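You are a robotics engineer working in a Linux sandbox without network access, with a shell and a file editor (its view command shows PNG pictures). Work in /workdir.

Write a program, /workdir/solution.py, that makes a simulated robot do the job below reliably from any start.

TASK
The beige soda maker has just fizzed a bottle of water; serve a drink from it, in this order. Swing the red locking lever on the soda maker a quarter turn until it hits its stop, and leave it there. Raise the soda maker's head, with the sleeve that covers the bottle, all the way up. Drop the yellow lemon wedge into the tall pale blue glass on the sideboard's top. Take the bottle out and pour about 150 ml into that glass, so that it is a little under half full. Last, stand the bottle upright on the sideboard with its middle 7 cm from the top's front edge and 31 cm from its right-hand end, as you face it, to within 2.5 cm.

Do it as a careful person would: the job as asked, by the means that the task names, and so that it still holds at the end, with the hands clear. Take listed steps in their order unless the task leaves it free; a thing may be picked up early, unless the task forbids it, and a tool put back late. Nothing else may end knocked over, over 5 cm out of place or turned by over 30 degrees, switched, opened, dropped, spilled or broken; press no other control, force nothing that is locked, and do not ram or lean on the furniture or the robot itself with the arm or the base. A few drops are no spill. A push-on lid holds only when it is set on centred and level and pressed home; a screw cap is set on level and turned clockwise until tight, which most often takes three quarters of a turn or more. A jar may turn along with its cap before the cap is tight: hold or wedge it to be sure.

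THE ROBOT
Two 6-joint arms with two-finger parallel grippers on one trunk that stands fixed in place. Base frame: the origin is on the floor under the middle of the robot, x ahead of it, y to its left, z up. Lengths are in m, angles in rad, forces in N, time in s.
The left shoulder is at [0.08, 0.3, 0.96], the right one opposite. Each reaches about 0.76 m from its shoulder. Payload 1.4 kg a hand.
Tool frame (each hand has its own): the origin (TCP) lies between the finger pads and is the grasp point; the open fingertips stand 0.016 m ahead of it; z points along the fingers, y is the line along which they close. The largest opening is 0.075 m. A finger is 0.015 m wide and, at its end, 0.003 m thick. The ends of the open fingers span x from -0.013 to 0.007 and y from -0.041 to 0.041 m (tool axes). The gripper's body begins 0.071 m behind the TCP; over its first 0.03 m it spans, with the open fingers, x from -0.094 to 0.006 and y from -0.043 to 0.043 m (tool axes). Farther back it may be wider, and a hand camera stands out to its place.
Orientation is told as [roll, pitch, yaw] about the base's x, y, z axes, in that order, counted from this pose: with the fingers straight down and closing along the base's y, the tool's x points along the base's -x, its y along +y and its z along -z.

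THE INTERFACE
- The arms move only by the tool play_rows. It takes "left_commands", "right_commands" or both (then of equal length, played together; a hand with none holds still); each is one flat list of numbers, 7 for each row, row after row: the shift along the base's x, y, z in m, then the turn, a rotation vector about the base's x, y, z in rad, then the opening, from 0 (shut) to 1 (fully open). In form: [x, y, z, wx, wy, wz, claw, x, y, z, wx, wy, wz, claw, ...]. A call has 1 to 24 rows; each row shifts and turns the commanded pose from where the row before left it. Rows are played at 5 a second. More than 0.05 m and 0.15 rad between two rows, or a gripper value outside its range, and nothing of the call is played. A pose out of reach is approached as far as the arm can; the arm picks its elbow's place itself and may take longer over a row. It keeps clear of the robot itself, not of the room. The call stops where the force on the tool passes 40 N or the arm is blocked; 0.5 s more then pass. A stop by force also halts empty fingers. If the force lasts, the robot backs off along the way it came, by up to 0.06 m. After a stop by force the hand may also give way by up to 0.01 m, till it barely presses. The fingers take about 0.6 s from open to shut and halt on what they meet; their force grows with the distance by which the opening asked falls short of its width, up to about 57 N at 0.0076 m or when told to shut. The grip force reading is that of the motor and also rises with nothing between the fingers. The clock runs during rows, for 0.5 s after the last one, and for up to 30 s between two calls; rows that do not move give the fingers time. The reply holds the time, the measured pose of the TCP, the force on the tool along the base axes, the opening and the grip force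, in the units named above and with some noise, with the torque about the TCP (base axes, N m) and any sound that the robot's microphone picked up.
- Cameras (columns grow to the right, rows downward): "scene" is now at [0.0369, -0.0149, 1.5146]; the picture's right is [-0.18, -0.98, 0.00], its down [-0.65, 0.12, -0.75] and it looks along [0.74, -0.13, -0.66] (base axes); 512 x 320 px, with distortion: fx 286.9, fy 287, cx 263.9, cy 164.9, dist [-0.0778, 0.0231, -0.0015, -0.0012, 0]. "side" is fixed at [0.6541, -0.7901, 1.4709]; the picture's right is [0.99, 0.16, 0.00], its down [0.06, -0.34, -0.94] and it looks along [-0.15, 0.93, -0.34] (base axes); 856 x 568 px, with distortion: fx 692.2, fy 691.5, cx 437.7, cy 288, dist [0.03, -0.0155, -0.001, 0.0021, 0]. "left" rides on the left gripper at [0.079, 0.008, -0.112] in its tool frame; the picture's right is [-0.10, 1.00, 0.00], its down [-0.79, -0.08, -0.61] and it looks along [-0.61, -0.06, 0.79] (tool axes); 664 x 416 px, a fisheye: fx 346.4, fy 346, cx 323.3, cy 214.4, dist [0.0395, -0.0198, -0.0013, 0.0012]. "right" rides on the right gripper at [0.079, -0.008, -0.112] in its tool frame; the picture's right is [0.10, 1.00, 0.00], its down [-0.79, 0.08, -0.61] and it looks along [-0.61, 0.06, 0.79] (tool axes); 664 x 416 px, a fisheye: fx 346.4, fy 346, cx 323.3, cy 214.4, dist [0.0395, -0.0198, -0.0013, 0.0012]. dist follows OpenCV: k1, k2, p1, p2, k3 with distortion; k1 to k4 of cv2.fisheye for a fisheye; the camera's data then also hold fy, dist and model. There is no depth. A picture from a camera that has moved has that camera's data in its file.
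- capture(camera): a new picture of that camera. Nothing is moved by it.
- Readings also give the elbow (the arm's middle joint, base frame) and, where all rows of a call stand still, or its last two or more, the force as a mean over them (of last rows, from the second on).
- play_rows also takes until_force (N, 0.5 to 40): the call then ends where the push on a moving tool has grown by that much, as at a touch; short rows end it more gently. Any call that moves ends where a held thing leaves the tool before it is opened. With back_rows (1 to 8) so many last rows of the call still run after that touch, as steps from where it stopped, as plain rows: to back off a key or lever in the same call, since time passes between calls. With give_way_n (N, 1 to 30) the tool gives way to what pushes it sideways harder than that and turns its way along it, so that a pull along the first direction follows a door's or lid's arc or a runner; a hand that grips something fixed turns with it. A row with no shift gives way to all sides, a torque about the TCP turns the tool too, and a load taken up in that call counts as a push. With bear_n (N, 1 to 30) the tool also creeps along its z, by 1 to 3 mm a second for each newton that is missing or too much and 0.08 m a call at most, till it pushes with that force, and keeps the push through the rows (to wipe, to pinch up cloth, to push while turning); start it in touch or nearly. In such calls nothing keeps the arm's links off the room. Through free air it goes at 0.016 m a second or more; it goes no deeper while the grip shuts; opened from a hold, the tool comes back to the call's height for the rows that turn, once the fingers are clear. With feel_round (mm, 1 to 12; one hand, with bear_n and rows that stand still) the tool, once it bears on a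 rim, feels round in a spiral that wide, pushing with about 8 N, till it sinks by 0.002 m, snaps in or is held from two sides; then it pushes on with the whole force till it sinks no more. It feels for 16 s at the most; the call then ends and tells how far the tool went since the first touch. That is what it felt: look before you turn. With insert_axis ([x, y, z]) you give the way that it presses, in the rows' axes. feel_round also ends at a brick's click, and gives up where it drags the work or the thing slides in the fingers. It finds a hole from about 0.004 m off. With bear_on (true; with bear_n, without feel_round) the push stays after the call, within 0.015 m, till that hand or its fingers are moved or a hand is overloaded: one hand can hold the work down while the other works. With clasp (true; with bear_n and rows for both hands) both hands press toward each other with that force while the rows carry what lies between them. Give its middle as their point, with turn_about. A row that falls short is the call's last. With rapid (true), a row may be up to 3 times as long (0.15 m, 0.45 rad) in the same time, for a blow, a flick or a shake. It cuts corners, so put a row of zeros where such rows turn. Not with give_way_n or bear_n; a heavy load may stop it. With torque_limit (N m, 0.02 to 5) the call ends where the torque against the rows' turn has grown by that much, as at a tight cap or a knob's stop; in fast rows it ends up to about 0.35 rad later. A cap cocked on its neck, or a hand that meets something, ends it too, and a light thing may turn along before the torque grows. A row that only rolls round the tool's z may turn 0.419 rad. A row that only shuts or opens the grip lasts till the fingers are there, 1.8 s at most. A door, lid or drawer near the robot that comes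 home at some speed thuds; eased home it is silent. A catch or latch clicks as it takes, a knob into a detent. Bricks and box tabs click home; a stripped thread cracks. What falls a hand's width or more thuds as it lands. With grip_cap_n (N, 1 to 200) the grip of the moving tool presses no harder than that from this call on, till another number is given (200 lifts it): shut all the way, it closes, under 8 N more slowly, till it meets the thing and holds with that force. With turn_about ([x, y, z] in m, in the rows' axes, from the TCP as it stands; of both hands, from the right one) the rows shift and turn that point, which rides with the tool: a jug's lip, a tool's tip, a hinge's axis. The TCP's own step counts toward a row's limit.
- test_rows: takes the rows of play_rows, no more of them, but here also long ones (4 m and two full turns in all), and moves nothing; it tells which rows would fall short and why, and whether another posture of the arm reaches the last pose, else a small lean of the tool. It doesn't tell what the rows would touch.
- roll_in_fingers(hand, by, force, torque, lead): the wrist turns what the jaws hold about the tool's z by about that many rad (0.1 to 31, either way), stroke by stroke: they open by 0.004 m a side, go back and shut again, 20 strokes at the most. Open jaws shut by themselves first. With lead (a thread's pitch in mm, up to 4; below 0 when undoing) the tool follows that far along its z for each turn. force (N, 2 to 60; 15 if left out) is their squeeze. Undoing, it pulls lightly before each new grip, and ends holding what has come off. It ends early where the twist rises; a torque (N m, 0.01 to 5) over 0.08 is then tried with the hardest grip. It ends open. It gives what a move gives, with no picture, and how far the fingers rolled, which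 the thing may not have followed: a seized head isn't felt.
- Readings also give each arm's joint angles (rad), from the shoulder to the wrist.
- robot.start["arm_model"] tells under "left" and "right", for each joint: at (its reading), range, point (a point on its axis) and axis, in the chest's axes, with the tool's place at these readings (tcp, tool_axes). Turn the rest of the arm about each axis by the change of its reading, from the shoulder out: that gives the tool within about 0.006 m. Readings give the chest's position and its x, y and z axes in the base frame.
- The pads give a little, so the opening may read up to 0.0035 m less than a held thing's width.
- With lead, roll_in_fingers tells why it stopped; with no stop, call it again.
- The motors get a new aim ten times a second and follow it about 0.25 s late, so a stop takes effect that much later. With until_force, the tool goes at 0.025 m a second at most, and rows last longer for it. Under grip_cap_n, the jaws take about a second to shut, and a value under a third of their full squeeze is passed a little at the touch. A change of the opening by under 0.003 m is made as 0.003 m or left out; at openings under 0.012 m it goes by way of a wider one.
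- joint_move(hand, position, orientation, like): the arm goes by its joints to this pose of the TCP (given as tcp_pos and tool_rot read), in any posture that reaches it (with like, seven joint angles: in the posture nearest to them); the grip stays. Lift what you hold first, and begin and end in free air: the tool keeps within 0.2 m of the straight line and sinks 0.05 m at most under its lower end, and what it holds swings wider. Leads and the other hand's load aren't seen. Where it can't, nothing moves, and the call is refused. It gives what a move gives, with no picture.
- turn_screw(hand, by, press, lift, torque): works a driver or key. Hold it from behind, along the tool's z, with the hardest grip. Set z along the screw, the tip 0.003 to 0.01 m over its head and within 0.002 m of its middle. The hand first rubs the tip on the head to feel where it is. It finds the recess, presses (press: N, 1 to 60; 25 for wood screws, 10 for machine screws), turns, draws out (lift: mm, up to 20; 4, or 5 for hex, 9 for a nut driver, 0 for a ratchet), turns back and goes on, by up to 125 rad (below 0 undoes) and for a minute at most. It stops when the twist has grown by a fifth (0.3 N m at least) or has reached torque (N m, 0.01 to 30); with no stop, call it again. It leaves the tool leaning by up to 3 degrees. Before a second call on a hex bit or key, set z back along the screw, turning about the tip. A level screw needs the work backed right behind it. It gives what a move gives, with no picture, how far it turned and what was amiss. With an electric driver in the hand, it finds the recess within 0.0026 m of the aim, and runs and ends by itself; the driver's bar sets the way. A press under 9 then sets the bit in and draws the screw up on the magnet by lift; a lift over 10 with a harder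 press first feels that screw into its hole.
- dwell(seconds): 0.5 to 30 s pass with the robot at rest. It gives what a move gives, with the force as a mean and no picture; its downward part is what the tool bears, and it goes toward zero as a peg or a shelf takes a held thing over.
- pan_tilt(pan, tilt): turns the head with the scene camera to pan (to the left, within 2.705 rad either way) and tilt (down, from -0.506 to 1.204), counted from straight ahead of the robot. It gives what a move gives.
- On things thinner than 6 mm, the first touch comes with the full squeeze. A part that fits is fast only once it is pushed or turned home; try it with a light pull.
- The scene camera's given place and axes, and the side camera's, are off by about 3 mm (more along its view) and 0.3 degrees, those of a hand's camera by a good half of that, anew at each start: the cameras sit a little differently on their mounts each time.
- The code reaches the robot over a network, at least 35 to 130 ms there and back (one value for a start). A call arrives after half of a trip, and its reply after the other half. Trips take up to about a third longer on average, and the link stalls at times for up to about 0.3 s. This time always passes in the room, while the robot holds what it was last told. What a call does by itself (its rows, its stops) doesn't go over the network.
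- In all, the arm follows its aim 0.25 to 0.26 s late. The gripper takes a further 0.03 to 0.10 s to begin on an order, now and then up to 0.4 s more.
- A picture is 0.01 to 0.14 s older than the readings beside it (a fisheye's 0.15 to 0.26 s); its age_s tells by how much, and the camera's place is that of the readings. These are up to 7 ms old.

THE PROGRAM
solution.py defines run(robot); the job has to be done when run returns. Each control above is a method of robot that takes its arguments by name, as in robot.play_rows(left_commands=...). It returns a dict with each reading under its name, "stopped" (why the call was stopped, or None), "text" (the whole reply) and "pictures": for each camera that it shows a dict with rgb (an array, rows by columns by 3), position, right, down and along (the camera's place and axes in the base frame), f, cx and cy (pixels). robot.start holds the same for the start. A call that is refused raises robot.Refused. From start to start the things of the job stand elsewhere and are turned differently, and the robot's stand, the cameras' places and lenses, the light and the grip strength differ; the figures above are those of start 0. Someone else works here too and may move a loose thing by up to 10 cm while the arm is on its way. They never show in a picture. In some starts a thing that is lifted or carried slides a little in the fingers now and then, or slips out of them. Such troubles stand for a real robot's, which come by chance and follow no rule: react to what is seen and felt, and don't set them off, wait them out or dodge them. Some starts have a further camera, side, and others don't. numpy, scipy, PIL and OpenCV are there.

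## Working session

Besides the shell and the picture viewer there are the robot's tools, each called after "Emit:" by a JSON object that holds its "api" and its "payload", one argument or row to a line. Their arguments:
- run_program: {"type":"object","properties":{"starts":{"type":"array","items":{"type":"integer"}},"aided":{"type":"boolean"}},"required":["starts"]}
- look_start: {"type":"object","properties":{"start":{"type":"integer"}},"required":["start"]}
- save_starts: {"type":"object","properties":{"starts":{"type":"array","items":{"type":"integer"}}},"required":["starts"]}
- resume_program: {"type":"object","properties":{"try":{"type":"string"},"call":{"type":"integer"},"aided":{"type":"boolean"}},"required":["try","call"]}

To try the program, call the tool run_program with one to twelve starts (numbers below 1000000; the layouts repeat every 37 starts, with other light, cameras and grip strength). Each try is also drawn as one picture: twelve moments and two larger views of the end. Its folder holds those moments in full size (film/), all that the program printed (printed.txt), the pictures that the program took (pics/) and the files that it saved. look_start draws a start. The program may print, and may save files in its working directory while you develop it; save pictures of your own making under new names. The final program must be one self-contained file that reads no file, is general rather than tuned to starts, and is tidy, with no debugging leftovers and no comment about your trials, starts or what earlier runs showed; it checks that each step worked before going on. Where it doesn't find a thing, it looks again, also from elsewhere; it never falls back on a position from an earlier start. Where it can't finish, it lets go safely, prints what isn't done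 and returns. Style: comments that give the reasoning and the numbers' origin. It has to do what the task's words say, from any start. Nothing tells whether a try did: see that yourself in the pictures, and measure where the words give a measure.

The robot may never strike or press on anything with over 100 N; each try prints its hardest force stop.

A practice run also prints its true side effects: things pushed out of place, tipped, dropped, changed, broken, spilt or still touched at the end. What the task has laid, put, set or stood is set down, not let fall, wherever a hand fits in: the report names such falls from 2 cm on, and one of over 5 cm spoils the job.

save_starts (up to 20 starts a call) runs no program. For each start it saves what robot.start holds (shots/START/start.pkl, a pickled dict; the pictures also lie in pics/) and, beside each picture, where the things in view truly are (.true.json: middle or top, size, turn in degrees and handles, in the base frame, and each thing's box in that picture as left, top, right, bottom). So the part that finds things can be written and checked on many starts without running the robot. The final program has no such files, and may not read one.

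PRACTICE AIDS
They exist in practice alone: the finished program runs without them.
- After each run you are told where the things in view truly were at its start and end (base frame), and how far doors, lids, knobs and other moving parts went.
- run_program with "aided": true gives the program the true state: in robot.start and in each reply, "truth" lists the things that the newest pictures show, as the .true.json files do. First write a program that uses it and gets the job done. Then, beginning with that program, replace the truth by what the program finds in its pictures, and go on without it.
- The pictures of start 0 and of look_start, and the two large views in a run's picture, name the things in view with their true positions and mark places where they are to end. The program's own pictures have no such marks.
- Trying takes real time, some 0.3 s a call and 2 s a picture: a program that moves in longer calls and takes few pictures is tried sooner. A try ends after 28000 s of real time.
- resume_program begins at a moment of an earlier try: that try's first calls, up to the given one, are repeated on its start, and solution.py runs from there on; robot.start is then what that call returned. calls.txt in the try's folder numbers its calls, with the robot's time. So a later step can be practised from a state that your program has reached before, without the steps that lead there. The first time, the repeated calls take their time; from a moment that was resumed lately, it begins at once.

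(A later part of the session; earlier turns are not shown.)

```bash
cd /workdir; cat src/50_workplace.py; cat src/70_lemon.py
```

```text
# ---------------------------------------------------------------- the workplace

# How far a hand's camera may be off (m, rad): in a new posture, and a short move after a fix.
FAR_OFF, NEARLY_RIGHT = (0.012, 0.05), (0.005, 0.02)


class Workplace:
    """What is known of the things, and the two arms that work on them."""

    def __init__(self, robot):
        self.robot, self.readings = robot, dict(robot.start)
        self.arms = [Arm(robot, self.readings, side) for side in SIDE]
        self.parked = set()
        self.head_error = np.zeros(6)
        self.maker = self.top = self.glass = self.filter = None
        self.glass_floor = None      # its colours when the glass was last seen from the head
        self.bottle = None           # its foot, while it stands
        self.grip = None             # how it sits in the hand
        self.slides = 0              # how often it was seen to have slid there
        self.fill = None             # the ml in the bottle
        self.poured = 0.0            # the ml in the glass
        self.lemon_served = False
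        self.lift_force = 13.5       # N: the maker's head slides from about 13 N on
        self.plan = self.pick = None  # the plan under way, and the one by which the wedge was picked up
        self.failed = []             # the plans that went wrong in this step

    def holder(self, name):
        return next((arm for arm in self.arms if arm.holds == name), None)

    def other(self, arm):
        return next(other for other in self.arms if other is not arm)

    def bottle_is_inside(self):
        return self.bottle is not None and np.linalg.norm(self.bottle - self.maker.place(BASE_TOP * UP)) < 0.005

    def under(self, point):
        """The spot under the point, on the maker's base or else on the top."""
        spot = point * [1, 1, 0] + TOP * UP
        return spot + (BASE_TOP - TOP) * UP * (distance_to(self.maker.body_blocks()[:1], spot + 0.005 * UP) < 0)

    # ------------------------------------------------------------ looking from the head

    def picture(self, camera="scene"):
        view = View(self.robot.capture(camera=camera)["pictures"][camera])
        if camera == "scene":
            view.correct(self.head_error[:3], turn(self.head_error[3:]))
        for arm in self.arms:
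            arm.hide_in(view)
        return view

    def look_for(self, name, finder):
        """What the finder makes of a picture; if need be with the arms away, the head turned, or from the side."""
        found = finder(self.picture())
        if found is None:
            self.park(*self.arms)
            found = finder(self.picture())
        pan, tilt = self.readings["head pan, tilt"]
        turns = 0
        for left, down in ((0.35, 0), (-0.35, 0), (0, 0.25), (0.8, 0), (-0.8, 0)):
            if found is None:
                self.robot.pan_tilt(pan=pan + left, tilt=min(tilt + down, 1.2))
                found, turns = finder(self.picture()), turns + 1
        if turns and self.maker:
            self.robot.pan_tilt(pan=pan, tilt=tilt)
        if found is None and "side" in self.robot.start["pictures"]:
            found = finder(self.picture("side"))
        if found is None:
            raise Trouble(f"{name} isn't to be seen")
        return found

    def survey(self):
        self.maker, self.head_error = self.look_for("the soda maker", find_maker)
        self.bottle = self.maker.place(BASE_TOP * UP)
        self.top = self.look_for("the sideboard's corner", lambda view: find_top(view, self.maker))
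        self.fill = self.look_for("the water in the bottle", lambda view: bottle_holds(view, self.bottle))
        self.locate_glass()
        self.filter = find_near(self.picture(), FILTER, self.maker.place([0.08, 0.24, TOP]), 0.08)

    def is_free(self, spots):
        """Which spots lie on the top, in front of or beside the maker, where a loose thing may be."""
        (a, b, _), (depth, along_top, _) = self.maker.local(spots).T, self.top.local(spots).T
        return (depth > 0) & (depth < TOP_DEPTH) & (along_top > 0) & (b < 0.5) & ((np.abs(b) > 0.07) | (a < -0.07))

    def locate_glass(self):
        steps = np.arange(0.03, 1.0, 0.008)
        spots = self.top.place([[a, b, 0] for a in steps[steps < TOP_DEPTH] for b in steps])
        a, b, _ = self.maker.local(spots).T
        spots = spots[self.is_free(spots) & ((b < 0) | (a < -0.09))]  # the water filter on the left is blue, too

        def finder(view):
            foot = find_glass(view, spots)
            return None if foot is None else (foot, floor_colours(view, foot))

        last, self.glass = self.glass, None
        try:
            last, self.glass_floor = self.look_for("the glass", finder)
        finally:
            self.glass = last

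    def locate_maker(self):
        """Pushes shuffle the maker by some millimetres, and the bottle in it."""
        inside = self.bottle_is_inside()

        def finder(view):
            steps = np.array(list(itertools.product((0, -0.015, 0.015), (0,), (0, -0.1, 0.1))))
            fit = seek(view, lambda x: self.maker.changed(x=x[0], y=x[1], yaw=x[2]).solids(inside),
                       np.r_[self.maker.origin[:2], self.maker.yaw] + steps, np.array([0.02, 0.02, 0.15]), 40)
            return fit.x if fit.score > GOOD_FIT and len(fit.hits) > 100 else None

        x, y, yaw = self.look_for("the soda maker", finder)
        self.maker = self.maker.changed(x=x, y=y, yaw=yaw)
        if inside:
            self.bottle = self.maker.place(BASE_TOP * UP)

    def read_lever(self):
        """The head's camera reads it to within 8 degrees. That tells a lever gone astray, but not one at its stop."""
        fit = fit_moving(self.picture(), self.maker, "lever", *HEAD_CAMERA_ERROR[2:4])
        if min(fit.score, fit.part("flag")) > GOOD_FIT + 0.1 and abs(fit.x[6] - self.maker.lever) > deg(13):
            self.maker.lever = float(np.clip(fit.x[6], 0, deg(80)))

    def locate_bottle(self):
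        """It is sought where it was let go, and then as far off as someone may have moved it."""
        def finder(view):
            for within, z in itertools.product((0.04, 0.11), {self.bottle[2]: 0, TOP: 0}):
                foot = find_near(view, BOTTLE, self.bottle * [1, 1, 0] + z * UP, within)
                if foot is not None and self.under(foot)[2] == z and self.top.local(foot)[:2].min() > 0:
                    if distance_to(self.blocks("bottle", "top", "base"), foot + 0.01 * UP) > BOTTLE_R / 2:
                        return under_neck(view, foot)
            return None

        self.bottle = self.look_for("the bottle", finder)

    def look_round(self):
        """With the empty hands out of the way, see anew how the maker and the glass stand."""
        self.park(*(arm for arm in self.arms if not arm.holds))
        self.locate_maker()
        self.read_lever()
        self.locate_glass()

    # ------------------------------------------------------------ moving

    def blocks(self, *without):
        """What the arms keep clear of. Until the glass is found, it may stand anywhere ahead."""
        maker, top, parts = self.maker, self.top, {}
        if maker:
            base, *body = maker.body_blocks()
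            parts.update(base=[base], body=body, head=maker.head_blocks(), lever=maker.lever_blocks())
            # Other appliances stand to its left. If the nearest, a water filter with a tap, isn't seen, room is left.
            parts["others"] = [block(maker.place([0.22, 1.165, 0]), maker.yaw, 0.25, 1.0, 0, 1.3)]
        if self.filter is not None:
            tap = self.filter - 0.1 * heading(maker.yaw)
            parts["others"] = [post(self.filter, 0.09, TOP, 1.23), block(tap, maker.yaw, 0.035, 0.02, 0.98, 1.07)]
        if top:
            parts["top"] = [block(top.place([0.5, 1.0, 0]), top.yaw, 0.5, 1.0, 0, TOP)]
            parts["wall"] = [block(top.place([TOP_DEPTH + 0.5, 0, 0]), top.yaw, 0.5, 3.0, 0, 3.0)]
            far_left = top.local(maker.origin)[1] + 1.4
            parts["others"].append(block(top.place([0.6, far_left, 0]), top.yaw, 0.5, 1.0, 0, 1.3))
        if self.bottle is not None:
            parts["bottle"] = bottle_blocks(self.bottle)
        parts["glass"] = [block([2.3, 0], 0, 2.0, 3.0, 0, RIM - 0.03) if self.glass is None
                          else post(self.glass, GLASS_R + 0.004, TOP, RIM)]
        return [row for name, rows in parts.items() if name not in without for row in rows]

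    def choose(self, plans, room, **options):
        """The best plan, or None. One that is much like a plan that went wrong costs more."""
        for old, plan in itertools.product(self.failed, plans):
            if plan.arm is old.arm:
                plan.cost += 0.3 * np.exp(-np.linalg.norm(plan.poses[0][1] - old.poses[0][1]) / 0.3)
        return best_plan(plans, room, **options)

    def travel(self, arm, pose, gap=None):
        """Take one hand to a pose in free air. The other waits aside, so that the two never meet."""
        self.park(self.other(arm))
        self.go(arm, pose, gap)

    def go(self, arm, pose, gap=None):
        self.parked.discard(arm)
        way = find_way(arm, arm.meant(), pose, max(arm.gap(), gap or 0), self.blocks())
        if way is None:
            raise Trouble(f"the {arm.side} hand has no clear way")
        if gap is not None:
            arm.opening = gap / FULL_GAP
        if arm.holds == "bottle":
            arm.carry(thinned(arm.meant(), way))
        else:
            arm.follow(way, 0.2, rest=1)

    def park(self, *arms):
        """Draw these arms in above the things, and swing them out of the head's view."""
        for arm in arms:
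            if arm not in self.parked:
                p, R = arm.meant()
                if p[2] < TOP + 0.05 and arm.spare([(p + 0.05 * UP, R)])[0] > 0.004:
                    arm.follow([(p + 0.05 * UP, R)], 0.2)
                ahead = bearing(arm.side, self.maker.origin) if self.maker else 0.0
                swing = np.clip(ahead + SIDE[arm.side] * deg(70), deg(-80), deg(80))
                height, pitch = (1.27, GRIP_PITCH) if arm.holds == "bottle" else (1.12, -0.3)
                self.go(arm, (mount(arm.side) * [1, 1, 0] + 0.36 * heading(swing) + height * UP, aim(swing, pitch)))
                self.parked.add(arm)

    def back_off(self):
        """After trouble, give up what has slipped out, and take each empty hand out the way it came."""
        for arm in self.arms:
            if arm.has_lost_it():
                if arm.holds == "bottle":
                    self.bottle = self.under(arm.pose()[0])
                arm.let_go(0.04)
            if arm not in self.parked and arm.holds != "bottle":
                if not arm.holds and arm.opening == 0 and arm.gap() > 0.007:
                    arm.let_go(FULL_GAP)
                pose = arm.pose()
                tight = clearance(arm.side, [pose], arm.balls(arm.gap()), self.blocks())[0] < 0.03
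                arm.follow([backed(pose, 0.08 * tight)], 0.06, push=0 * UP)

    # ------------------------------------------------------------ looking from the hands

    def fix(self, arm, off=NEARLY_RIGHT, solids=None, least=GOOD_FIT):
        """Correct the arm by a picture of the maker, or of other solids. Returns whether they were made out."""
        view = arm.look()
        fit = camera_error(view, solids or self.maker.solids(self.bottle_is_inside()), *off)
        if fit.score < least or len(fit.hits) < 60:
            return False
        arm.learn(view, fit.x)
        return True

    def fix_by_glass(self, arm, off=FAR_OFF):
        """Correct the arm by the glass. A correction that is too large for the arm means that the glass was moved."""
        known, before = (arm.error, arm.spans), arm.pose()[0]
        is_seen = self.fix(arm, off, moved({**GLASS, **GLASS_INSIDE}, self.glass), FAIR_FIT)
        if not is_seen or np.linalg.norm(arm.pose()[0] - before) > 2 * off[0] + 0.012:
            arm.error, arm.spans = known
            raise Trouble("the glass isn't where it was seen")

    def measure(self, arm, name, expected, off=NEARLY_RIGHT):
        """Correct the arm, and read the maker's lever or lift. Returns the reading and its uncertainty.

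        From close by, the head may hide the part. So a second look is taken from farther back."""
        parts, values = MOVING[name]
        for back in (0, 0.07):
            if back:
                arm.follow([backed(arm.meant(), back, 0.4)], 0.08, rest=1)
            view = arm.look()
            for off in {off: 0, FAR_OFF: 0}:
                fit = fit_moving(view, self.maker.changed(**{name: expected}), name, *off)
                if fit.score > GOOD_FIT and fit.part(parts[0]) > 0.35:
                    arm.learn(view, fit.x)
                    return float(np.clip(fit.x[6], 0, values[-1])), fit.error[6]
        raise Trouble(f"the maker's {name} can't be made out")

    def stand_off(self, plan):
        """Take the hand to where it points at the plan's first pose, and an error of 0.04 m does no harm."""
        poses = [plan.backed(by) for by in (0.06, 0.08, 0.1, 0.12, 0.15)]
        gaps = np.minimum(plan.gaps(self.blocks(), poses), 0.04)
        self.plan = plan
        self.travel(plan.arm, poses[gaps.argmax()], plan.gap)

    def check_reach(self, plan):
        """Correcting an arm may show that it doesn't get as far as planned."""
        if plan.arm.spare(plan.poses).min() < min(plan.spare / 2, 0.004):
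            self.plan = None  # the plan wasn't at fault
            raise Trouble(f"the {plan.arm.side} arm is shorter than it reads")

    def approach(self, plan):
        """Take the hand to the plan's first pose. The arm is corrected far off, and again 0.03 m short of it."""
        arm = plan.arm
        self.stand_off(plan)
        if not self.fix(arm, FAR_OFF):
            raise Trouble(f"the {arm.side} hand can't make out the maker")
        self.check_reach(plan)
        arm.follow([plan.backed(0.03)], 0.07)
        arm.trim(0.003)
        self.fix(arm)
        arm.follow([plan.poses[0]], 0.04)
        arm.trim(0.0012)


# ---------------------------------------------------------------- the lemon wedge

WEDGE_WIDTH = 0.014
PINCH = np.array([0.0, 0.0, 0.011])  # where the wedge's middle is held, in the tool frame
GENTLE = 5                           # N: soft food keeps a dent from 7 N on


def wedge_balls(way):
    """The held wedge, lying along that direction of the tool frame."""
    return np.array([[*(PINCH + t * way), WEDGE_WIDTH / 2 + 0.001] for t in (-0.016, 0, 0.016)])


def lowest_tip(R, gap):
    """The middle of the fingertips' lowest corners, in the tool frame."""
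    corners = np.vstack([finger_points(gap, sign, [0.016]) for sign in (1, -1)])
    return np.average(corners, 0, np.exp(-corners @ R[2] / 0.0005))


def pinching(spot, R):
    """The pose at which the fingers touch the top on either side of a wedge on that spot."""
    return (spot - R @ PINCH) * [1, 1, 0] + (TOP - lowest_tip(R, WEDGE_WIDTH) @ R[2]) * UP, R


def over(pose):
    """From where a hand comes down to that pose: above it, and a little back, which keeps it in reach."""
    return pose[0] + 0.06 * UP - 0.04 * pose[1][:, 2] * [1, 1, 0], pose[1]


def pick_plans(arm, lemon):
    """The fingers close level and across the wedge, as its ends are pointed. If it lies askew, they turn it."""
    plans, lengthwise = [], heading(lemon.yaw)
    for off, pitch, roll in itertools.product(deg(np.arange(-50, 51, 10)), deg([-85, -70, -55, -42, -30]),
                                              deg(np.arange(-90, 91, 15))):
        R = aim(bearing(arm.side, lemon.origin) + off, pitch, roll)
        slope, askew = np.arcsin(abs(R[2, 1])), np.arcsin(min(abs(level(R[:, 1]) @ lengthwise), 1))
        if slope < deg(22) and askew < deg(38):
            cost = 4 * slope ** 2 + 2 * askew ** 2 + 0.1 * abs(off) + 0.15 * abs(pitch + deg(55)) + 0.05 * abs(roll)
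            pose = pinching(lemon.origin, R)
            plans.append(Plan(arm, 0.05 + 0.03 * np.sin(askew), [pose, over(pose)], cost,
                              way=unit(lengthwise @ R * [1, 0, 1])))
    return plans


def room_to_pick(work, plan):
    """The fingers alone may touch the top."""
    balls = plan.arm.balls(plan.gap)
    over_top = gaps_to(work.blocks("bottle", "base", "glass"), plan.poses, balls[balls[:, 2] < -0.03]).min()
    way_in = [(plan.poses[0][0] + 0.03 * UP, plan.poses[0][1])]
    return min(over_top, plan.gaps(work.blocks("top"), way_in + plan.poses).min()) - 0.004


def plan_drop(work, arm, wedge):
    """The wedge hangs over the glass's middle, as upright as may be, with it and the fingers just above the rim."""
    plans = []
    for off, pitch in itertools.product(deg(np.arange(-30, 31, 10)), deg(np.arange(-70, -9, 10))):
        R = aim(bearing(arm.side, work.glass) + off, pitch)
        lowest = min((wedge[:, :3] @ R[2] - wedge[:, 3]).min(), (finger_points(0.04, 1) @ R[2]).min())
        p = work.glass - R @ PINCH * [1, 1, 0] + (RIM + 0.01 - lowest) * UP
        lying = np.linalg.norm((R @ (wedge[-1, :3] - wedge[0, :3]))[:2])
        plans.append(Plan(arm, 0.04, [(p, R)], 0.2 * abs(off) + 6 * lying + 0.3 * abs(pitch + deg(30))))
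    blocks = work.blocks()
    return work.choose(plans, lambda plan: plan.gaps(blocks, [plan.poses[0], backed(plan.poses[0], 0.05)]).min())


def plan_pick(work, lemon):
    """A hand that also reaches the glass comes first, since another has to pass the wedge on."""
    plans = []
    for arm in work.arms:
        drop = plan_drop(work, arm, wedge_balls(np.array([0.7, 0, 0.7])))
        for plan in pick_plans(arm, lemon):
            plan.cost += drop.cost if drop else 2.5
            plans.append(plan)
    return work.choose(plans, lambda plan: room_to_pick(work, plan), wanted=0.01)


def plan_pull(work, lemon):
    """Where no hand can pinch the wedge, a fingertip draws it in by its nearer end, which also turns it.

    Far off, only the lower finger of a flat hand gets there. It bears on the wedge, which follows by friction."""
    plans, blocks = [], work.blocks("top")
    for arm, off, far in itertools.product(work.arms, deg(np.arange(-30, 31, 10)), (0.05, 0.075, 0.1, 0.125)):
        ahead, lengthwise = heading(bearing(arm.side, lemon.origin) + off), heading(lemon.yaw)
        spot = lemon.origin - 0.017 * np.copysign(1, lengthwise @ ahead) * lengthwise + 0.019 * ahead + TOP * UP
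        end = lemon.origin - (far - 0.012) * ahead + LEMON_Z * UP
        if work.top.local(end)[0] < 0.035 or distance_to(blocks, end) < 0.02:
            continue
        left = max(np.linalg.norm((end - mount(arm.side))[:2]) - 0.6, 0)  # from 0.6 m on, few pinches are in reach
        for pitch, roll, gap in itertools.product(deg([-55, -42, -32, -26]), deg([-90, -60, 0, 60, 90]), (0, FULL_GAP)):
            R = aim(azimuth(ahead), pitch, roll)
            tip, cost = lowest_tip(R, gap), 0.3 * abs(off) + 2 * far + 8 * left + 0.5 * pitch + 0.1 * abs(roll) + gap
            start, stop = [(spot - by * ahead - R @ tip, R) for by in (0, far)]
            plans.append(Plan(arm, gap, [start, stop, over(start), over(stop)], cost, tip=tip))
    return work.choose(plans, lambda plan: room_to_pick(work, plan), wanted=0.01)


def lemon_on_top(work, view):
    def may_lie_at(spot):
        # Seen through the glass, a wedge in it seems to lie behind it.
        return work.is_free(spot[None])[0] and not view.cover(work.glass + GLASS["clear glass"], 2)[
            tuple(np.clip(view.pixel(spot), 0, [view.width - 1, view.height - 1]).astype(int)[::-1])]

    return find_lemon(view, may_lie_at)


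def touch_down(arm, pose):
    """Lower the fingertips until the top holds them back, which shows as a lag behind their goal."""
    for depth in (0.007, 0.012, 0.017, 0.023):
        arm.follow([(pose[0] - depth * UP, pose[1])], 0.05, rest=1)
        lag = -arm.miss()[0][2]
        if lag > 0.004:
            return pose[0] - (depth - lag) * UP, pose[1]
    raise Trouble("the fingers don't meet the top")


def sight_lemon(arm, spot, leeway):
    """The wedge's place as this hand sees it. Looking at a slant, it tells its bearing better than its distance."""
    view = arm.look()
    seen = find_lemon(view, lambda there: np.linalg.norm((there - spot)[:2]) < 0.15)
    if seen:
        ahead, steep = level(spot - view.eye), -unit(spot + LEMON_Z * UP - view.eye)[2]
        shift = seen.origin - spot
        shift -= (1 - steep) * (shift @ ahead) * ahead
        if np.linalg.norm(shift) < leeway:
            return spot + shift
    raise Trouble("the lemon wedge isn't where it was seen")


def face_maker(work, arm, near):
    """Pointing down, a hand's camera sees too little of the maker. So it looks at that first, from close by."""
    column, ahead, plans = work.maker.place([0.05, 0, 0]), bearing(arm.side, near), []
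    for way, back, up, off in itertools.product((level(column - near), heading(ahead)), (0.03, 0.07, 0.12, 0.18),
                                                (0.04, 0.08, 0.13), deg(np.arange(-50, 51, 10))):
        p = near + up * UP - back * way
        askance = wrap(ahead + off - azimuth(column - p))
        plans.append(Plan(arm, FULL_GAP, [(p, aim(ahead + off, deg(-30)))], askance ** 2 + 2 * (up + back)))
    blocks = work.blocks()
    plan = best_plan(plans, lambda plan: plan.gaps(blocks).min() - 0.03, 0.01)
    if plan:
        work.travel(arm, plan.poses[0], FULL_GAP)
        work.fix(arm, FAR_OFF, least=FAIR_FIT)


def reach_down(work, plan, lemon):
    """Set the fingertips on the top at the plan's first pose, as put right by two looks at the wedge."""
    arm, (p, R), work.plan = plan.arm, plan.poses[0], plan
    face_maker(work, arm, backed((p + 0.06 * UP, R), 0.05)[0])
    work.check_reach(plan)
    work.travel(arm, over((p, R)), plan.gap)
    spot = sight_lemon(arm, lemon.origin, 0.03)
    arm.follow([(p + spot - lemon.origin + 0.03 * UP, R)], 0.08)
    arm.trim(0.002)
    return touch_down(arm, (p + sight_lemon(arm, spot, 0.015) - lemon.origin, R))


def pull_lemon(work, plan, lemon):
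    arm, (p, R) = plan.arm, reach_down(work, plan, lemon)
    end, arm.push_at = p + plan.poses[1][0] - plan.poses[0][0], plan.tip
    arm.play(arm.rows_through([(p, R)], 0.05, -1.5 * UP) + arm.rows_through([(end, R)], 0.04) + [STILL]
             + arm.rows_through([(end + 0.03 * UP, R), over((end, R))], 0.08, 0 * UP))
    work.park(arm)


def pick_lemon(work, plan, lemon):
    work.pick, arm, (p, R) = plan, plan.arm, reach_down(work, plan, lemon)
    # On a slope, the lower finger rises as it closes. The hand follows only while it leans on the top.
    sink = (plan.gap - WEDGE_WIDTH) / 2 * abs(R[2, 1])
    if arm.meant()[0][2] > p[2] - sink - 0.004:
        arm.follow([(p - (sink + 0.005) * UP, R)], 0.05)
    arm.set_gap(0, grip_cap_n=GENTLE)
    arm.play([STILL] * 2)
    if 0.007 < arm.gap() < WEDGE_WIDTH + 0.009:
        arm.holds, arm.load = "wedge", wedge_balls(plan.way)
    else:
        arm.let_go(plan.gap)
    arm.follow([(p + 0.03 * UP, R), over((p, R))], 0.08, rest=1)
    if not arm.holds or arm.has_lost_it():
        raise Trouble("the fingers missed the lemon wedge")


def plan_handover(work, arm):
    """A place to lay the wedge where the other hand gets it, pointing the way that hand comes."""
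    pick, other, plans = work.pick, work.other(arm), []
    for a, b, turned in itertools.product((0.04, 0.08, 0.12), np.arange(0.1, 0.7, 0.04), deg(np.arange(-90, 91, 15))):
        spot, R = work.top.place([a, b, 0]), about(2, turned) @ pick.poses[0][1]
        toward = bearing(other.side, spot)
        spare = other.spare([pinching(spot, aim(toward, deg(-50)))])[0]
        cost = np.exp(-max(spare, 0) / 0.03) + np.sin(azimuth(R @ pick.way) - toward) ** 2 + 0.1 * abs(turned)
        if spare > 0.01 and distance_to(work.blocks("top"), spot + LEMON_Z * UP) > 0.06:
            plans.append(Plan(arm, pick.gap, [pinching(spot, R), over(pinching(spot, R))], cost))
    return work.choose(plans, lambda plan: room_to_pick(work, plan), wanted=0.01)


def lay_lemon_down(work, plan):
    arm, (p, R) = plan.arm, plan.poses[0]
    work.plan = plan
    work.travel(arm, over((p, R)))
    arm.follow([(p + 0.025 * UP, R)], 0.08)
    arm.trim(0.002)
    p, R = touch_down(arm, (p, R))
    arm.follow([(p, R)], 0.05)
    arm.let_go(plan.gap)
    arm.follow([(p + 0.03 * UP, R), over((p, R))], 0.08)
    work.park(arm)


def drop_lemon(work, plan):
    """Correct the hand by the glass from a little short of it, then open the fingers over it."""
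    arm, (p, R) = plan.arm, plan.poses[0]
    work.plan, ahead = plan, level(R[:, 2])
    looks = [Plan(arm, 0.02, [(work.glass - back * ahead + (RIM + up) * UP, aim(azimuth(ahead), deg(pitch)))],
                  abs(up - 0.05) + abs(back - 0.09) + 0.005 * abs(pitch + 35))
             for back in (0.09, 0.12, 0.15) for up in (0.05, 0.07, 0.09) for pitch in (-45, -35, -25)]
    blocks = work.blocks()
    look = best_plan(looks, lambda look: look.gaps(blocks).min() - 0.025, 0.01)
    if not look:
        raise Trouble("the hand can't look at the glass")
    work.travel(arm, look.poses[0])
    work.fix_by_glass(arm)
    arm.follow([(p + 0.015 * UP - 0.04 * ahead, R)], 0.1, rest=1)
    work.fix_by_glass(arm, NEARLY_RIGHT)
    arm.follow([(p + 0.01 * UP, R)], 0.05)
    arm.trim(0.003)
    arm.follow([(p, R)], 0.05, rest=1)
    if arm.has_lost_it():
        raise Trouble("the lemon wedge slipped out")
    arm.let_go(arm.gap() + 0.025)
    arm.follow([(p + 0.03 * UP - 0.08 * ahead, R)], 0.1)
    work.park(arm)


def serve_lemon(work):
    if not work.holder("wedge"):
        lemon = work.look_for("the lemon wedge", lambda view: lemon_on_top(work, view))
        if plan := plan_pick(work, lemon):
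            pick_lemon(work, plan, lemon)
        elif plan := plan_pull(work, lemon):
            return pull_lemon(work, plan, lemon)
        else:
            raise Trouble("no hand gets at the lemon wedge")
    arm = work.holder("wedge")
    plan = plan_drop(work, arm, arm.load)
    if not plan:
        plan = plan_handover(work, arm)
        if not plan:
            raise Trouble("the lemon wedge can't be brought to the glass")
        return lay_lemon_down(work, plan)
    drop_lemon(work, plan)
    empty = work.glass_floor
    work.locate_glass()
    if np.subtract(*np.percentile(work.glass_floor - empty, [85, 15])) < 0.1:
        try:
            work.look_for("the lemon wedge", lambda view: lemon_on_top(work, view))
        except Trouble:
            print("The lemon wedge was let go over the glass, but is to be seen neither in it nor beside it.")
        else:
            raise Trouble("the lemon wedge fell beside the glass")
    work.lemon_served = True
```

```bash
cd /workdir; cat src/30_arm.py; cat src/90_run.py
```

```text
# ---------------------------------------------------------------- one arm

# The joints act like springs with dry friction. Both were measured against the robot's readings.
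STIFFNESS = np.array([80.0, 80.0, 80.0, 16.0, 10.0, 10.0])       # N m per rad
FRICTION = np.array([6.0, 12.5, 7.0, 6.5, 4.5, 4.5]) / 1000      # rad by which a joint stops short
PLAY = 0.003                                                     # of the first, this much doesn't show in its reading
STILL = [0.0] * 6
HAND_CAMERA_ERROR = np.repeat([0.0015, deg(0.17)], 3)            # as the robot's description gives it


def span_table(extra):
    """Spans as read, and as they truly are less the extra by which the bent arm is longer than it reads.

    The extra stems from the elbow's angle, which does ever less as the arm gets straight. The table ends
    where the true span grows no more. The curve was fitted to pictures taken while stretching."""
    bend = np.linspace(3.1, 0.15, 200)
    slope = REACH / 2 * np.sin(bend / 2)
    true = REACH * np.cos((bend - extra * slope / (slope ** 2 + 0.0124 ** 2)) / 2)
    end = np.argmax(np.diff(true, append=0) < 0) + 1
    return REACH * np.cos(bend[:end] / 2), true[:end] - extra


class Arm:
    """Moves one hand. Poses are true ones: the motors' readings, put right by what the camera found."""

    def __init__(self, robot, readings, side):
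        self.robot, self.readings, self.side = robot, readings, side
        self.error = np.zeros(6)                         # from the stance as read to the true one
        self.spans = span_table(0.0)
        self.opening = min(1.0, self.gap() / FULL_GAP)
        self.holds = None                                # the name of what the hand carries
        self.load = np.zeros((0, 4))                     # balls that fill it
        self.push = np.zeros(3)                          # the force that the hand is meant to exert
        self.push_at = np.zeros(3)                       # where it acts, in the tool frame
        self.heard = ""
        self.camera = Fit(np.zeros(6))                   # how far the camera is off on its mount
        self.start_afresh()
        self.in_tool_frame(robot.start["pictures"][side])

    def start_afresh(self):
        """After a stop, the robot goes on from where the hand is."""
        self.slack = np.zeros(6)                         # the way each joint last went, -1 to 1
        self.told = self.raw()                           # the pose that the robot last was told
        self.goal = self.told                            # the pose that it is meant to read
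        self.lead = (np.zeros(3), np.eye(3))             # what trim() found it has to be told on top
        if self.holds != "bottle":
            self.push = np.zeros(3)

    def value(self, name):
        return self.readings[f"{self.side}_{name}"]

    def gap(self):
        return float(self.value("finger_gap"))

    def raw(self):
        R = Rotation.from_euler("xyz", self.value("tool_rot")).as_matrix() @ FINGERS_DOWN
        return np.array(self.value("tcp_pos"), float), R

    def read(self):
        (p, R), play = self.raw(), about(2, SIDE[self.side] * PLAY * self.slack[0])
        return mount(self.side) + play @ (p - mount(self.side)), play @ R

    def unerring(self, pose):
        """The true stance at a pose as read, but for the error."""
        stances = stance_of(self.side, [pose])
        return stretched(stances, np.interp(span_of(stances), *self.spans))

    def true(self, pose):
        return poses_of(self.side, self.unerring(pose) + self.error)[0]

    def pose(self):
        return self.true(self.read())

    def meant(self):
        return self.true(self.goal)

    def as_read(self, poses):
        stances = stance_of(self.side, poses) - self.error
        return poses_of(self.side, stretched(stances, np.interp(span_of(stances), *self.spans[::-1])))

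    def spare(self, poses):
        """The reach that is left at each pose."""
        span = span_of(stance_of(self.side, poses) - self.error)
        return np.minimum(self.spans[1][-1] - span, joints_for(self.side, self.as_read(poses))[1])

    def balls(self, gap):
        return np.vstack([hand_balls(self.side, round(gap, 3)), self.load])

    def hide_in(self, view):
        """Mask this arm in a picture from another camera; 0.015 m more covers the readings' error."""
        p, R = self.pose()
        links, balls = links_at(self.side, joints_for(self.side, [(p, R)])[0])[2][0], self.balls(self.gap())
        for centre, radius in zip(np.vstack([links, p + balls[:, :3] @ R.T]), np.r_[LINK_RADII, balls[:, 3]]):
            depth = (centre - view.eye) @ view.axes[2]
            if depth > 0.1:
                u, v = view.pixel(centre)
                cv2.circle(view.hidden, (int(u), int(v)), int((radius + 0.015) * view.f / depth), 1, -1)

    def rows_for(self, q):
        """Rows that bring the joints to q, against their friction and with the push."""
        P, R, _ = links_at(self.side, q + np.vstack([np.zeros(6), 1e-4 * np.eye(6)]))
        spot = P + R @ self.push_at
        torque = (spot[1:] - spot[0]) @ self.push / 1e-4
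        q = q + FRICTION * self.slack + torque / STIFFNESS
        (p,), (R,), _ = links_at(self.side, q)
        rows = []
        for p, R in between(self.told, (p + self.lead[0], self.lead[1] @ R), 0.048, 0.145):
            rows.append([*(p - self.told[0]), *turn_of(R @ self.told[1].T)])
            self.told = (p, R)
        return rows

    def rows_through(self, poses, speed, push=None):
        """Rows through the poses at that speed (m/s), while the push changes to the one given."""
        step, angle = speed / 5, min(0.13, speed * 1.2)
        fine = along([self.goal] + self.as_read(poses), min(step / 5, 0.002), angle / 5)
        # Near full stretch the true hand strays from its readings unless the elbow goes slowly.
        bend = np.maximum(joints_for(self.side, fine)[0][:, 2] - FOREARM_KINK, 0.25)
        cost = np.cumsum([0] + [max(np.linalg.norm(b[0] - a[0]) / step, np.linalg.norm(turn_of(b[1] @ a[1].T)) / angle,
                                    elbow / 0.11) for a, b, elbow in zip(fine, fine[1:], np.abs(np.diff(np.log(bend))))])
        push = self.push if push is None else np.asarray(push, float)
        count = max(1, int(np.ceil(max(cost[-1], np.linalg.norm(push - self.push) / 4))))  # 4 N fill a row
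        picks = [np.abs(cost - c).argmin() for c in np.linspace(0, cost[-1], count + 1)[:-1]] + [-1]
        Q, rows = joints_for(self.side, [fine[k] for k in picks])[0], []
        for before, q, self.push in zip(Q, Q[1:], np.linspace(self.push, push, count + 1)[1:]):
            self.slack = np.clip(self.slack + (q - before) / 0.0015, -1, 1)
            rows += self.rows_for(q)
        self.goal = fine[-1]
        return rows

    def play(self, rows, **options):
        """Play rows of (shift, turn), and collect what was heard."""
        for first in range(0, len(rows), 24):
            flat = [float(v) for row in rows[first:first + 24] for v in (*row, self.opening)]
            reply = self.robot.play_rows(**{f"{self.side}_commands": flat}, **options)
            self.readings.update(reply)
            self.heard += "".join(line for line in reply["text"].splitlines() if line.startswith("heard"))
            short = max(map(float, re.findall(r"short by ([\d.]+) m", reply["text"])), default=0)
            if reply["stopped"] or short > 0.006:
                self.start_afresh()
                raise Trouble(f"the {self.side} hand was stopped: {reply['stopped'] or 'out of reach'}")

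    def follow(self, poses, speed=0.1, rest=0, push=None):
        self.play(self.rows_through(poses, speed, push) + [STILL] * rest)

    def hop(self):
        """Go to the pose last worked out by a joint move, which a sagging load can't stop as it stops rows."""
        p, R = self.told
        angles = Rotation.from_matrix(R @ FINGERS_DOWN).as_euler("xyz")
        try:
            self.readings.update(self.robot.joint_move(hand=self.side, position=p.tolist(), orientation=angles.tolist(),
                                                       like=list(self.value("joint angles"))))
        except self.robot.Refused as refusal:
            raise Trouble(f"the {self.side} arm can't go there: {refusal}") from None
        if self.readings["stopped"]:
            raise Trouble(f"the {self.side} hand was stopped with its load: {self.readings['stopped']}")

    def carry(self, poses, push=None):
        """Go through the poses with a load, in hops so short that it neither sloshes nor swings wide."""
        for pose in along([self.meant()] + poses, 0.08, 0.45)[1:]:
            self.rows_through([pose], 0.1, push)
            self.hop()

    def miss(self):
        """Shift and turn from where the hand reads to where it is meant to."""
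        p, R = self.read()
        return self.goal[0] - p, turn_of(self.goal[1] @ R.T)

    def trim(self, within=0.0015, times=3):
        """In free air, make up what the hand still misses its goal by."""
        for _ in range(times):
            d, w = self.miss()
            if np.linalg.norm(d) < within and np.linalg.norm(w) < 12 * within:
                return
            q, now = joints_for(self.side, [self.goal, self.read()])[0]
            self.slack = np.where(np.abs(q - now) > 0.002, np.sign(q - now), self.slack)
            share = min(0.85, 0.02 / np.linalg.norm(d))
            if self.holds != "bottle" and np.linalg.norm(self.lead[0] + share * d) > 0.011:  # friction takes 0.008 m
                raise Trouble(f"something holds the {self.side} hand back")
            self.lead = (self.lead[0] + share * d, turn(share * w) @ self.lead[1])
            rows = self.rows_for(q)
            self.hop() if self.holds == "bottle" else self.play(rows)

    def set_gap(self, gap, **options):
        self.opening = float(np.clip(gap / FULL_GAP, 0, 1))
        self.play([STILL] * 3, **options)

    def has_lost_it(self):
        """Fingers that shut on nothing read under 0.003 m, and the thinnest thing held is 0.012 m wide."""
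        return self.holds is not None and self.gap() < 0.007

    def let_go(self, gap):
        self.holds, self.load = None, self.load[:0]
        self.set_gap(gap, grip_cap_n=200)

    def in_tool_frame(self, picture):
        """The view from this hand, its fingers masked. The open fingers' clearest outline tells how the camera sits."""
        view, (p, R) = View(picture), self.raw()
        view.correct((view.eye - p) @ R - view.eye, R.T)
        if self.gap() > 0.05:
            corners = FINGER_OUTLINE + [0, self.gap() / 2, 0]
            edges = {f"clear edge {k} {sign}": np.linspace(*corners[k:k + 2], 3) * [1, sign, 1]
                     for k in range(len(corners) - 1) for sign in (1, -1)}
            fit = settle(view, lambda x: as_seen(edges, view.eye, x), self.camera.x, np.zeros(6), HAND_CAMERA_ERROR,
                         (5, 3, 1.8, 1.1))
            if fit.score > max(self.camera.score, 0.8):
                self.camera = fit
        view.correct(self.camera.x[:3], turn(self.camera.x[3:]))
        body = rounded_box((-0.094, 0.008), (-0.043, 0.043), (-0.16, -0.066))
        for solid in (finger_points(self.gap(), 1), finger_points(self.gap(), -1), body):
            view.hidden |= view.cover(solid, 6)
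        return view

    def look(self):
        """A picture from this hand, which has to be at rest."""
        reply = self.robot.capture(camera=self.side)
        self.readings.update(reply)
        view, (p, R) = self.in_tool_frame(reply["pictures"][self.side]), self.pose()
        view.correct(p + R @ view.eye - view.eye, R)
        return view

    def learn(self, view, x):
        """Take over that the camera of this view was off by the shift x[:3] and the turn x[3:6]."""
        (p, R), twist = self.pose(), turn(x[3:6])
        found, read = stance_of(self.side, [(view.eye + x[:3] + twist @ (p - view.eye), twist @ R), self.read()])[:, None]
        if span_of(read)[0] < REACH - 0.025:
            self.spans = span_table((span_of(found) - span_of(read))[0])
        self.error = (found - self.unerring(self.read()))[0]
        view.correct(x[:3], twist)


# ---------------------------------------------------------------- choosing how to move

def backed(pose, by, rise=0.0):
    """The pose drawn back along the fingers, but at no less than that slope."""
    return pose[0] - by * np.minimum(pose[1][:, 2], [1, 1, -rise]), pose[1]


class Plan:
    """One way of doing a move: a hand, its opening, its poses, and a cost for being awkward."""

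    def __init__(self, arm, gap, poses, cost=0.0, **details):
        self.arm, self.gap, self.poses, self.cost = arm, gap, poses, cost
        self.rise = 0.0  # the least slope at which the hand comes down to its first pose
        self.__dict__.update(details)

    def backed(self, by, k=0):
        return backed(self.poses[k], by, self.rise)

    def gaps(self, blocks, poses=None):
        return clearance(self.arm.side, poses or self.poses, self.arm.balls(self.gap), blocks)

    def way_in(self, blocks, k=0):
        """The clearance on the way to a pose. It counts for less far from it, where the hand goes less exactly."""
        by = np.array([0, 0.015, 0.03, 0.06, 0.1])
        return (self.gaps(blocks, [self.backed(d, k) for d in by]) / np.minimum(1 + by / 0.04, 2)).min()


def best_plan(plans, room, wanted=0.005, least_spare=0.007):
    """The cheapest plan that is in reach and touches nothing, or None.

    room(plan) is its least clearance. A plan costs the more the less of that, and of spare reach, it has."""
    for arm in {plan.arm for plan in plans}:
        own = [plan for plan in plans if plan.arm is arm]
        spare = arm.spare([pose for plan in own for pose in plan.poses])
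        for plan, plan.spare in zip(own, np.minimum.reduceat(spare, np.cumsum([0] + [len(p.poses) for p in own[:-1]]))):
            plan.cost += np.exp(-max(plan.spare, 0) / 0.012)
    best = None
    for plan in sorted((plan for plan in plans if plan.spare > least_spare), key=lambda plan: plan.cost):
        if best and plan.cost >= best.cost - 0.01:
            break
        plan.room = room(plan)
        plan.cost += np.exp(-max(plan.room, 0) / wanted)
        if plan.room > 0 and (not best or plan.cost < best.cost):
            best = plan
    return best


def find_way(arm, start, goal, gap, blocks):
    """Poses from start to goal, or None. Where the direct way isn't clear, the arm draws in or rises for it."""
    a, b = stance_of(arm.side, [start, goal])
    plans = []
    for inward, up, share in itertools.product((0, 0.03, 0.06, 0.1, 0.15, 0.22), (0, 0.04, 0.09, 0.16), (0.5, 0.25, 0)):
        if inward or up or share == 0.5:
            vias = [a + (b - a) * t + [0, -inward, up, 0, 0, 0] for t in (share, 1 - share)]
            stances = np.concatenate([[a]] + [np.linspace(c, d, 9)[1:] for c, d in zip([a] + vias, vias + [b])])
            poses = poses_of(arm.side, stances)
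            steps = np.linalg.norm(np.diff([p for p, _ in poses], axis=0), axis=1)
            plans.append(Plan(arm, gap, poses, 0.8 * steps.sum(), gone=np.r_[0, np.cumsum(steps)]))

    def room(plan):
        # The ends are given, however tight they are, so that clearance counts for less near them.
        gaps, from_end = plan.gaps(blocks), np.minimum(plan.gone, plan.gone[-1] - plan.gone)
        lack = np.maximum(0.03 - np.where(plan.gone < plan.gone[-1] / 2, gaps[0], gaps[-1]), 0)
        return (gaps + lack * np.maximum(1 - from_end / 0.08, 0)).min() - 0.008

    best = best_plan(plans, room, 0.015, min(0.004, arm.spare([start])[0] - 0.002))
    return best and best.poses[1:]


def thinned(start, poses, step=0.075, angle=0.42):
    """Few of these poses, the last among them, yet so many that they lie within a hop of each other."""
    kept = [start]
    for pose, after in zip(poses, poses[1:]):
        if len(between(kept[-1], after, step, angle)) > 1:
            kept.append(pose)
    return kept[1:] + poses[-1:]




# ---------------------------------------------------------------- the job

Step = collections.namedtuple("Step", "name is_done attempt goes vital", defaults=[True])
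STEPS = [Step("swing the lever to its stop", lambda work: work.maker.lever == QUARTER or work.maker.lift >= LOOSE,
              swing_lever, 8),
         Step("loosen the maker's head", lambda work: work.maker.lift >= LOOSE, squeeze_head, 4),
         Step("raise the maker's head", lambda work: work.maker.lift == HEAD_TRAVEL, lift_head, 4),
         Step("leave the lever at its stop", lambda work: work.maker.lever == QUARTER, swing_lever, 2, vital=False),
         Step("drop the lemon wedge into the glass", lambda work: work.lemon_served, serve_lemon, 7),
         Step("pour the drink", is_poured, pour_drink, 8),
         Step("stand the bottle in its place", is_in_place, put_bottle_in_place, 5)]


def steps_left(work):
    return [step for step in STEPS if work.maker is None or not step.is_done(work)]


def work_through(work):
    """Always go at the first step that isn't done. Only one that the others don't depend on may be given up."""
    goes, reason = collections.Counter(), "it didn't work"
    while steps := [step for step in steps_left(work) if step.vital or goes[step] < step.goes]:
        step, work.plan = steps[0], None
        if goes[step] == step.goes:
            raise Trouble(reason)
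        goes[step] += 1
        try:
            step.attempt(work)
            work.failed = []
        except Hopeless:
            raise
        except Trouble as trouble:
            reason = str(trouble)
            work.failed += [work.plan] if work.plan else []
            with contextlib.suppress(Trouble):  # the next go, with what is known so far, may still work
                work.back_off()
                work.look_round()
            if work.bottle is not None and not work.bottle_is_inside():
                work.locate_bottle()  # if it stands nowhere, it is no use going on


def clear_hands(work):
    """Set down what a hand still holds, and take both hands away."""
    work.failed = []
    with contextlib.suppress(Trouble):
        if work.holder("wedge"):
            lay_lemon_down(work, work.pick)
        if arm := work.holder("bottle"):
            plan = plan_stand(work, arm, work.top.place(GOAL)) or plan_stand_aside(work, arm, for_other=False)
            if plan:
                stand_bottle(work, plan)
    with contextlib.suppress(Trouble):
        work.park(*work.arms)


def run(robot):
    work = Workplace(robot)
    try:
        work.survey()
        work_through(work)
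    except Trouble as trouble:
        print(f"Given up, because {trouble}.")
    clear_hands(work)
    for step in steps_left(work):
        print(f"Not done: {step.name}.")
```

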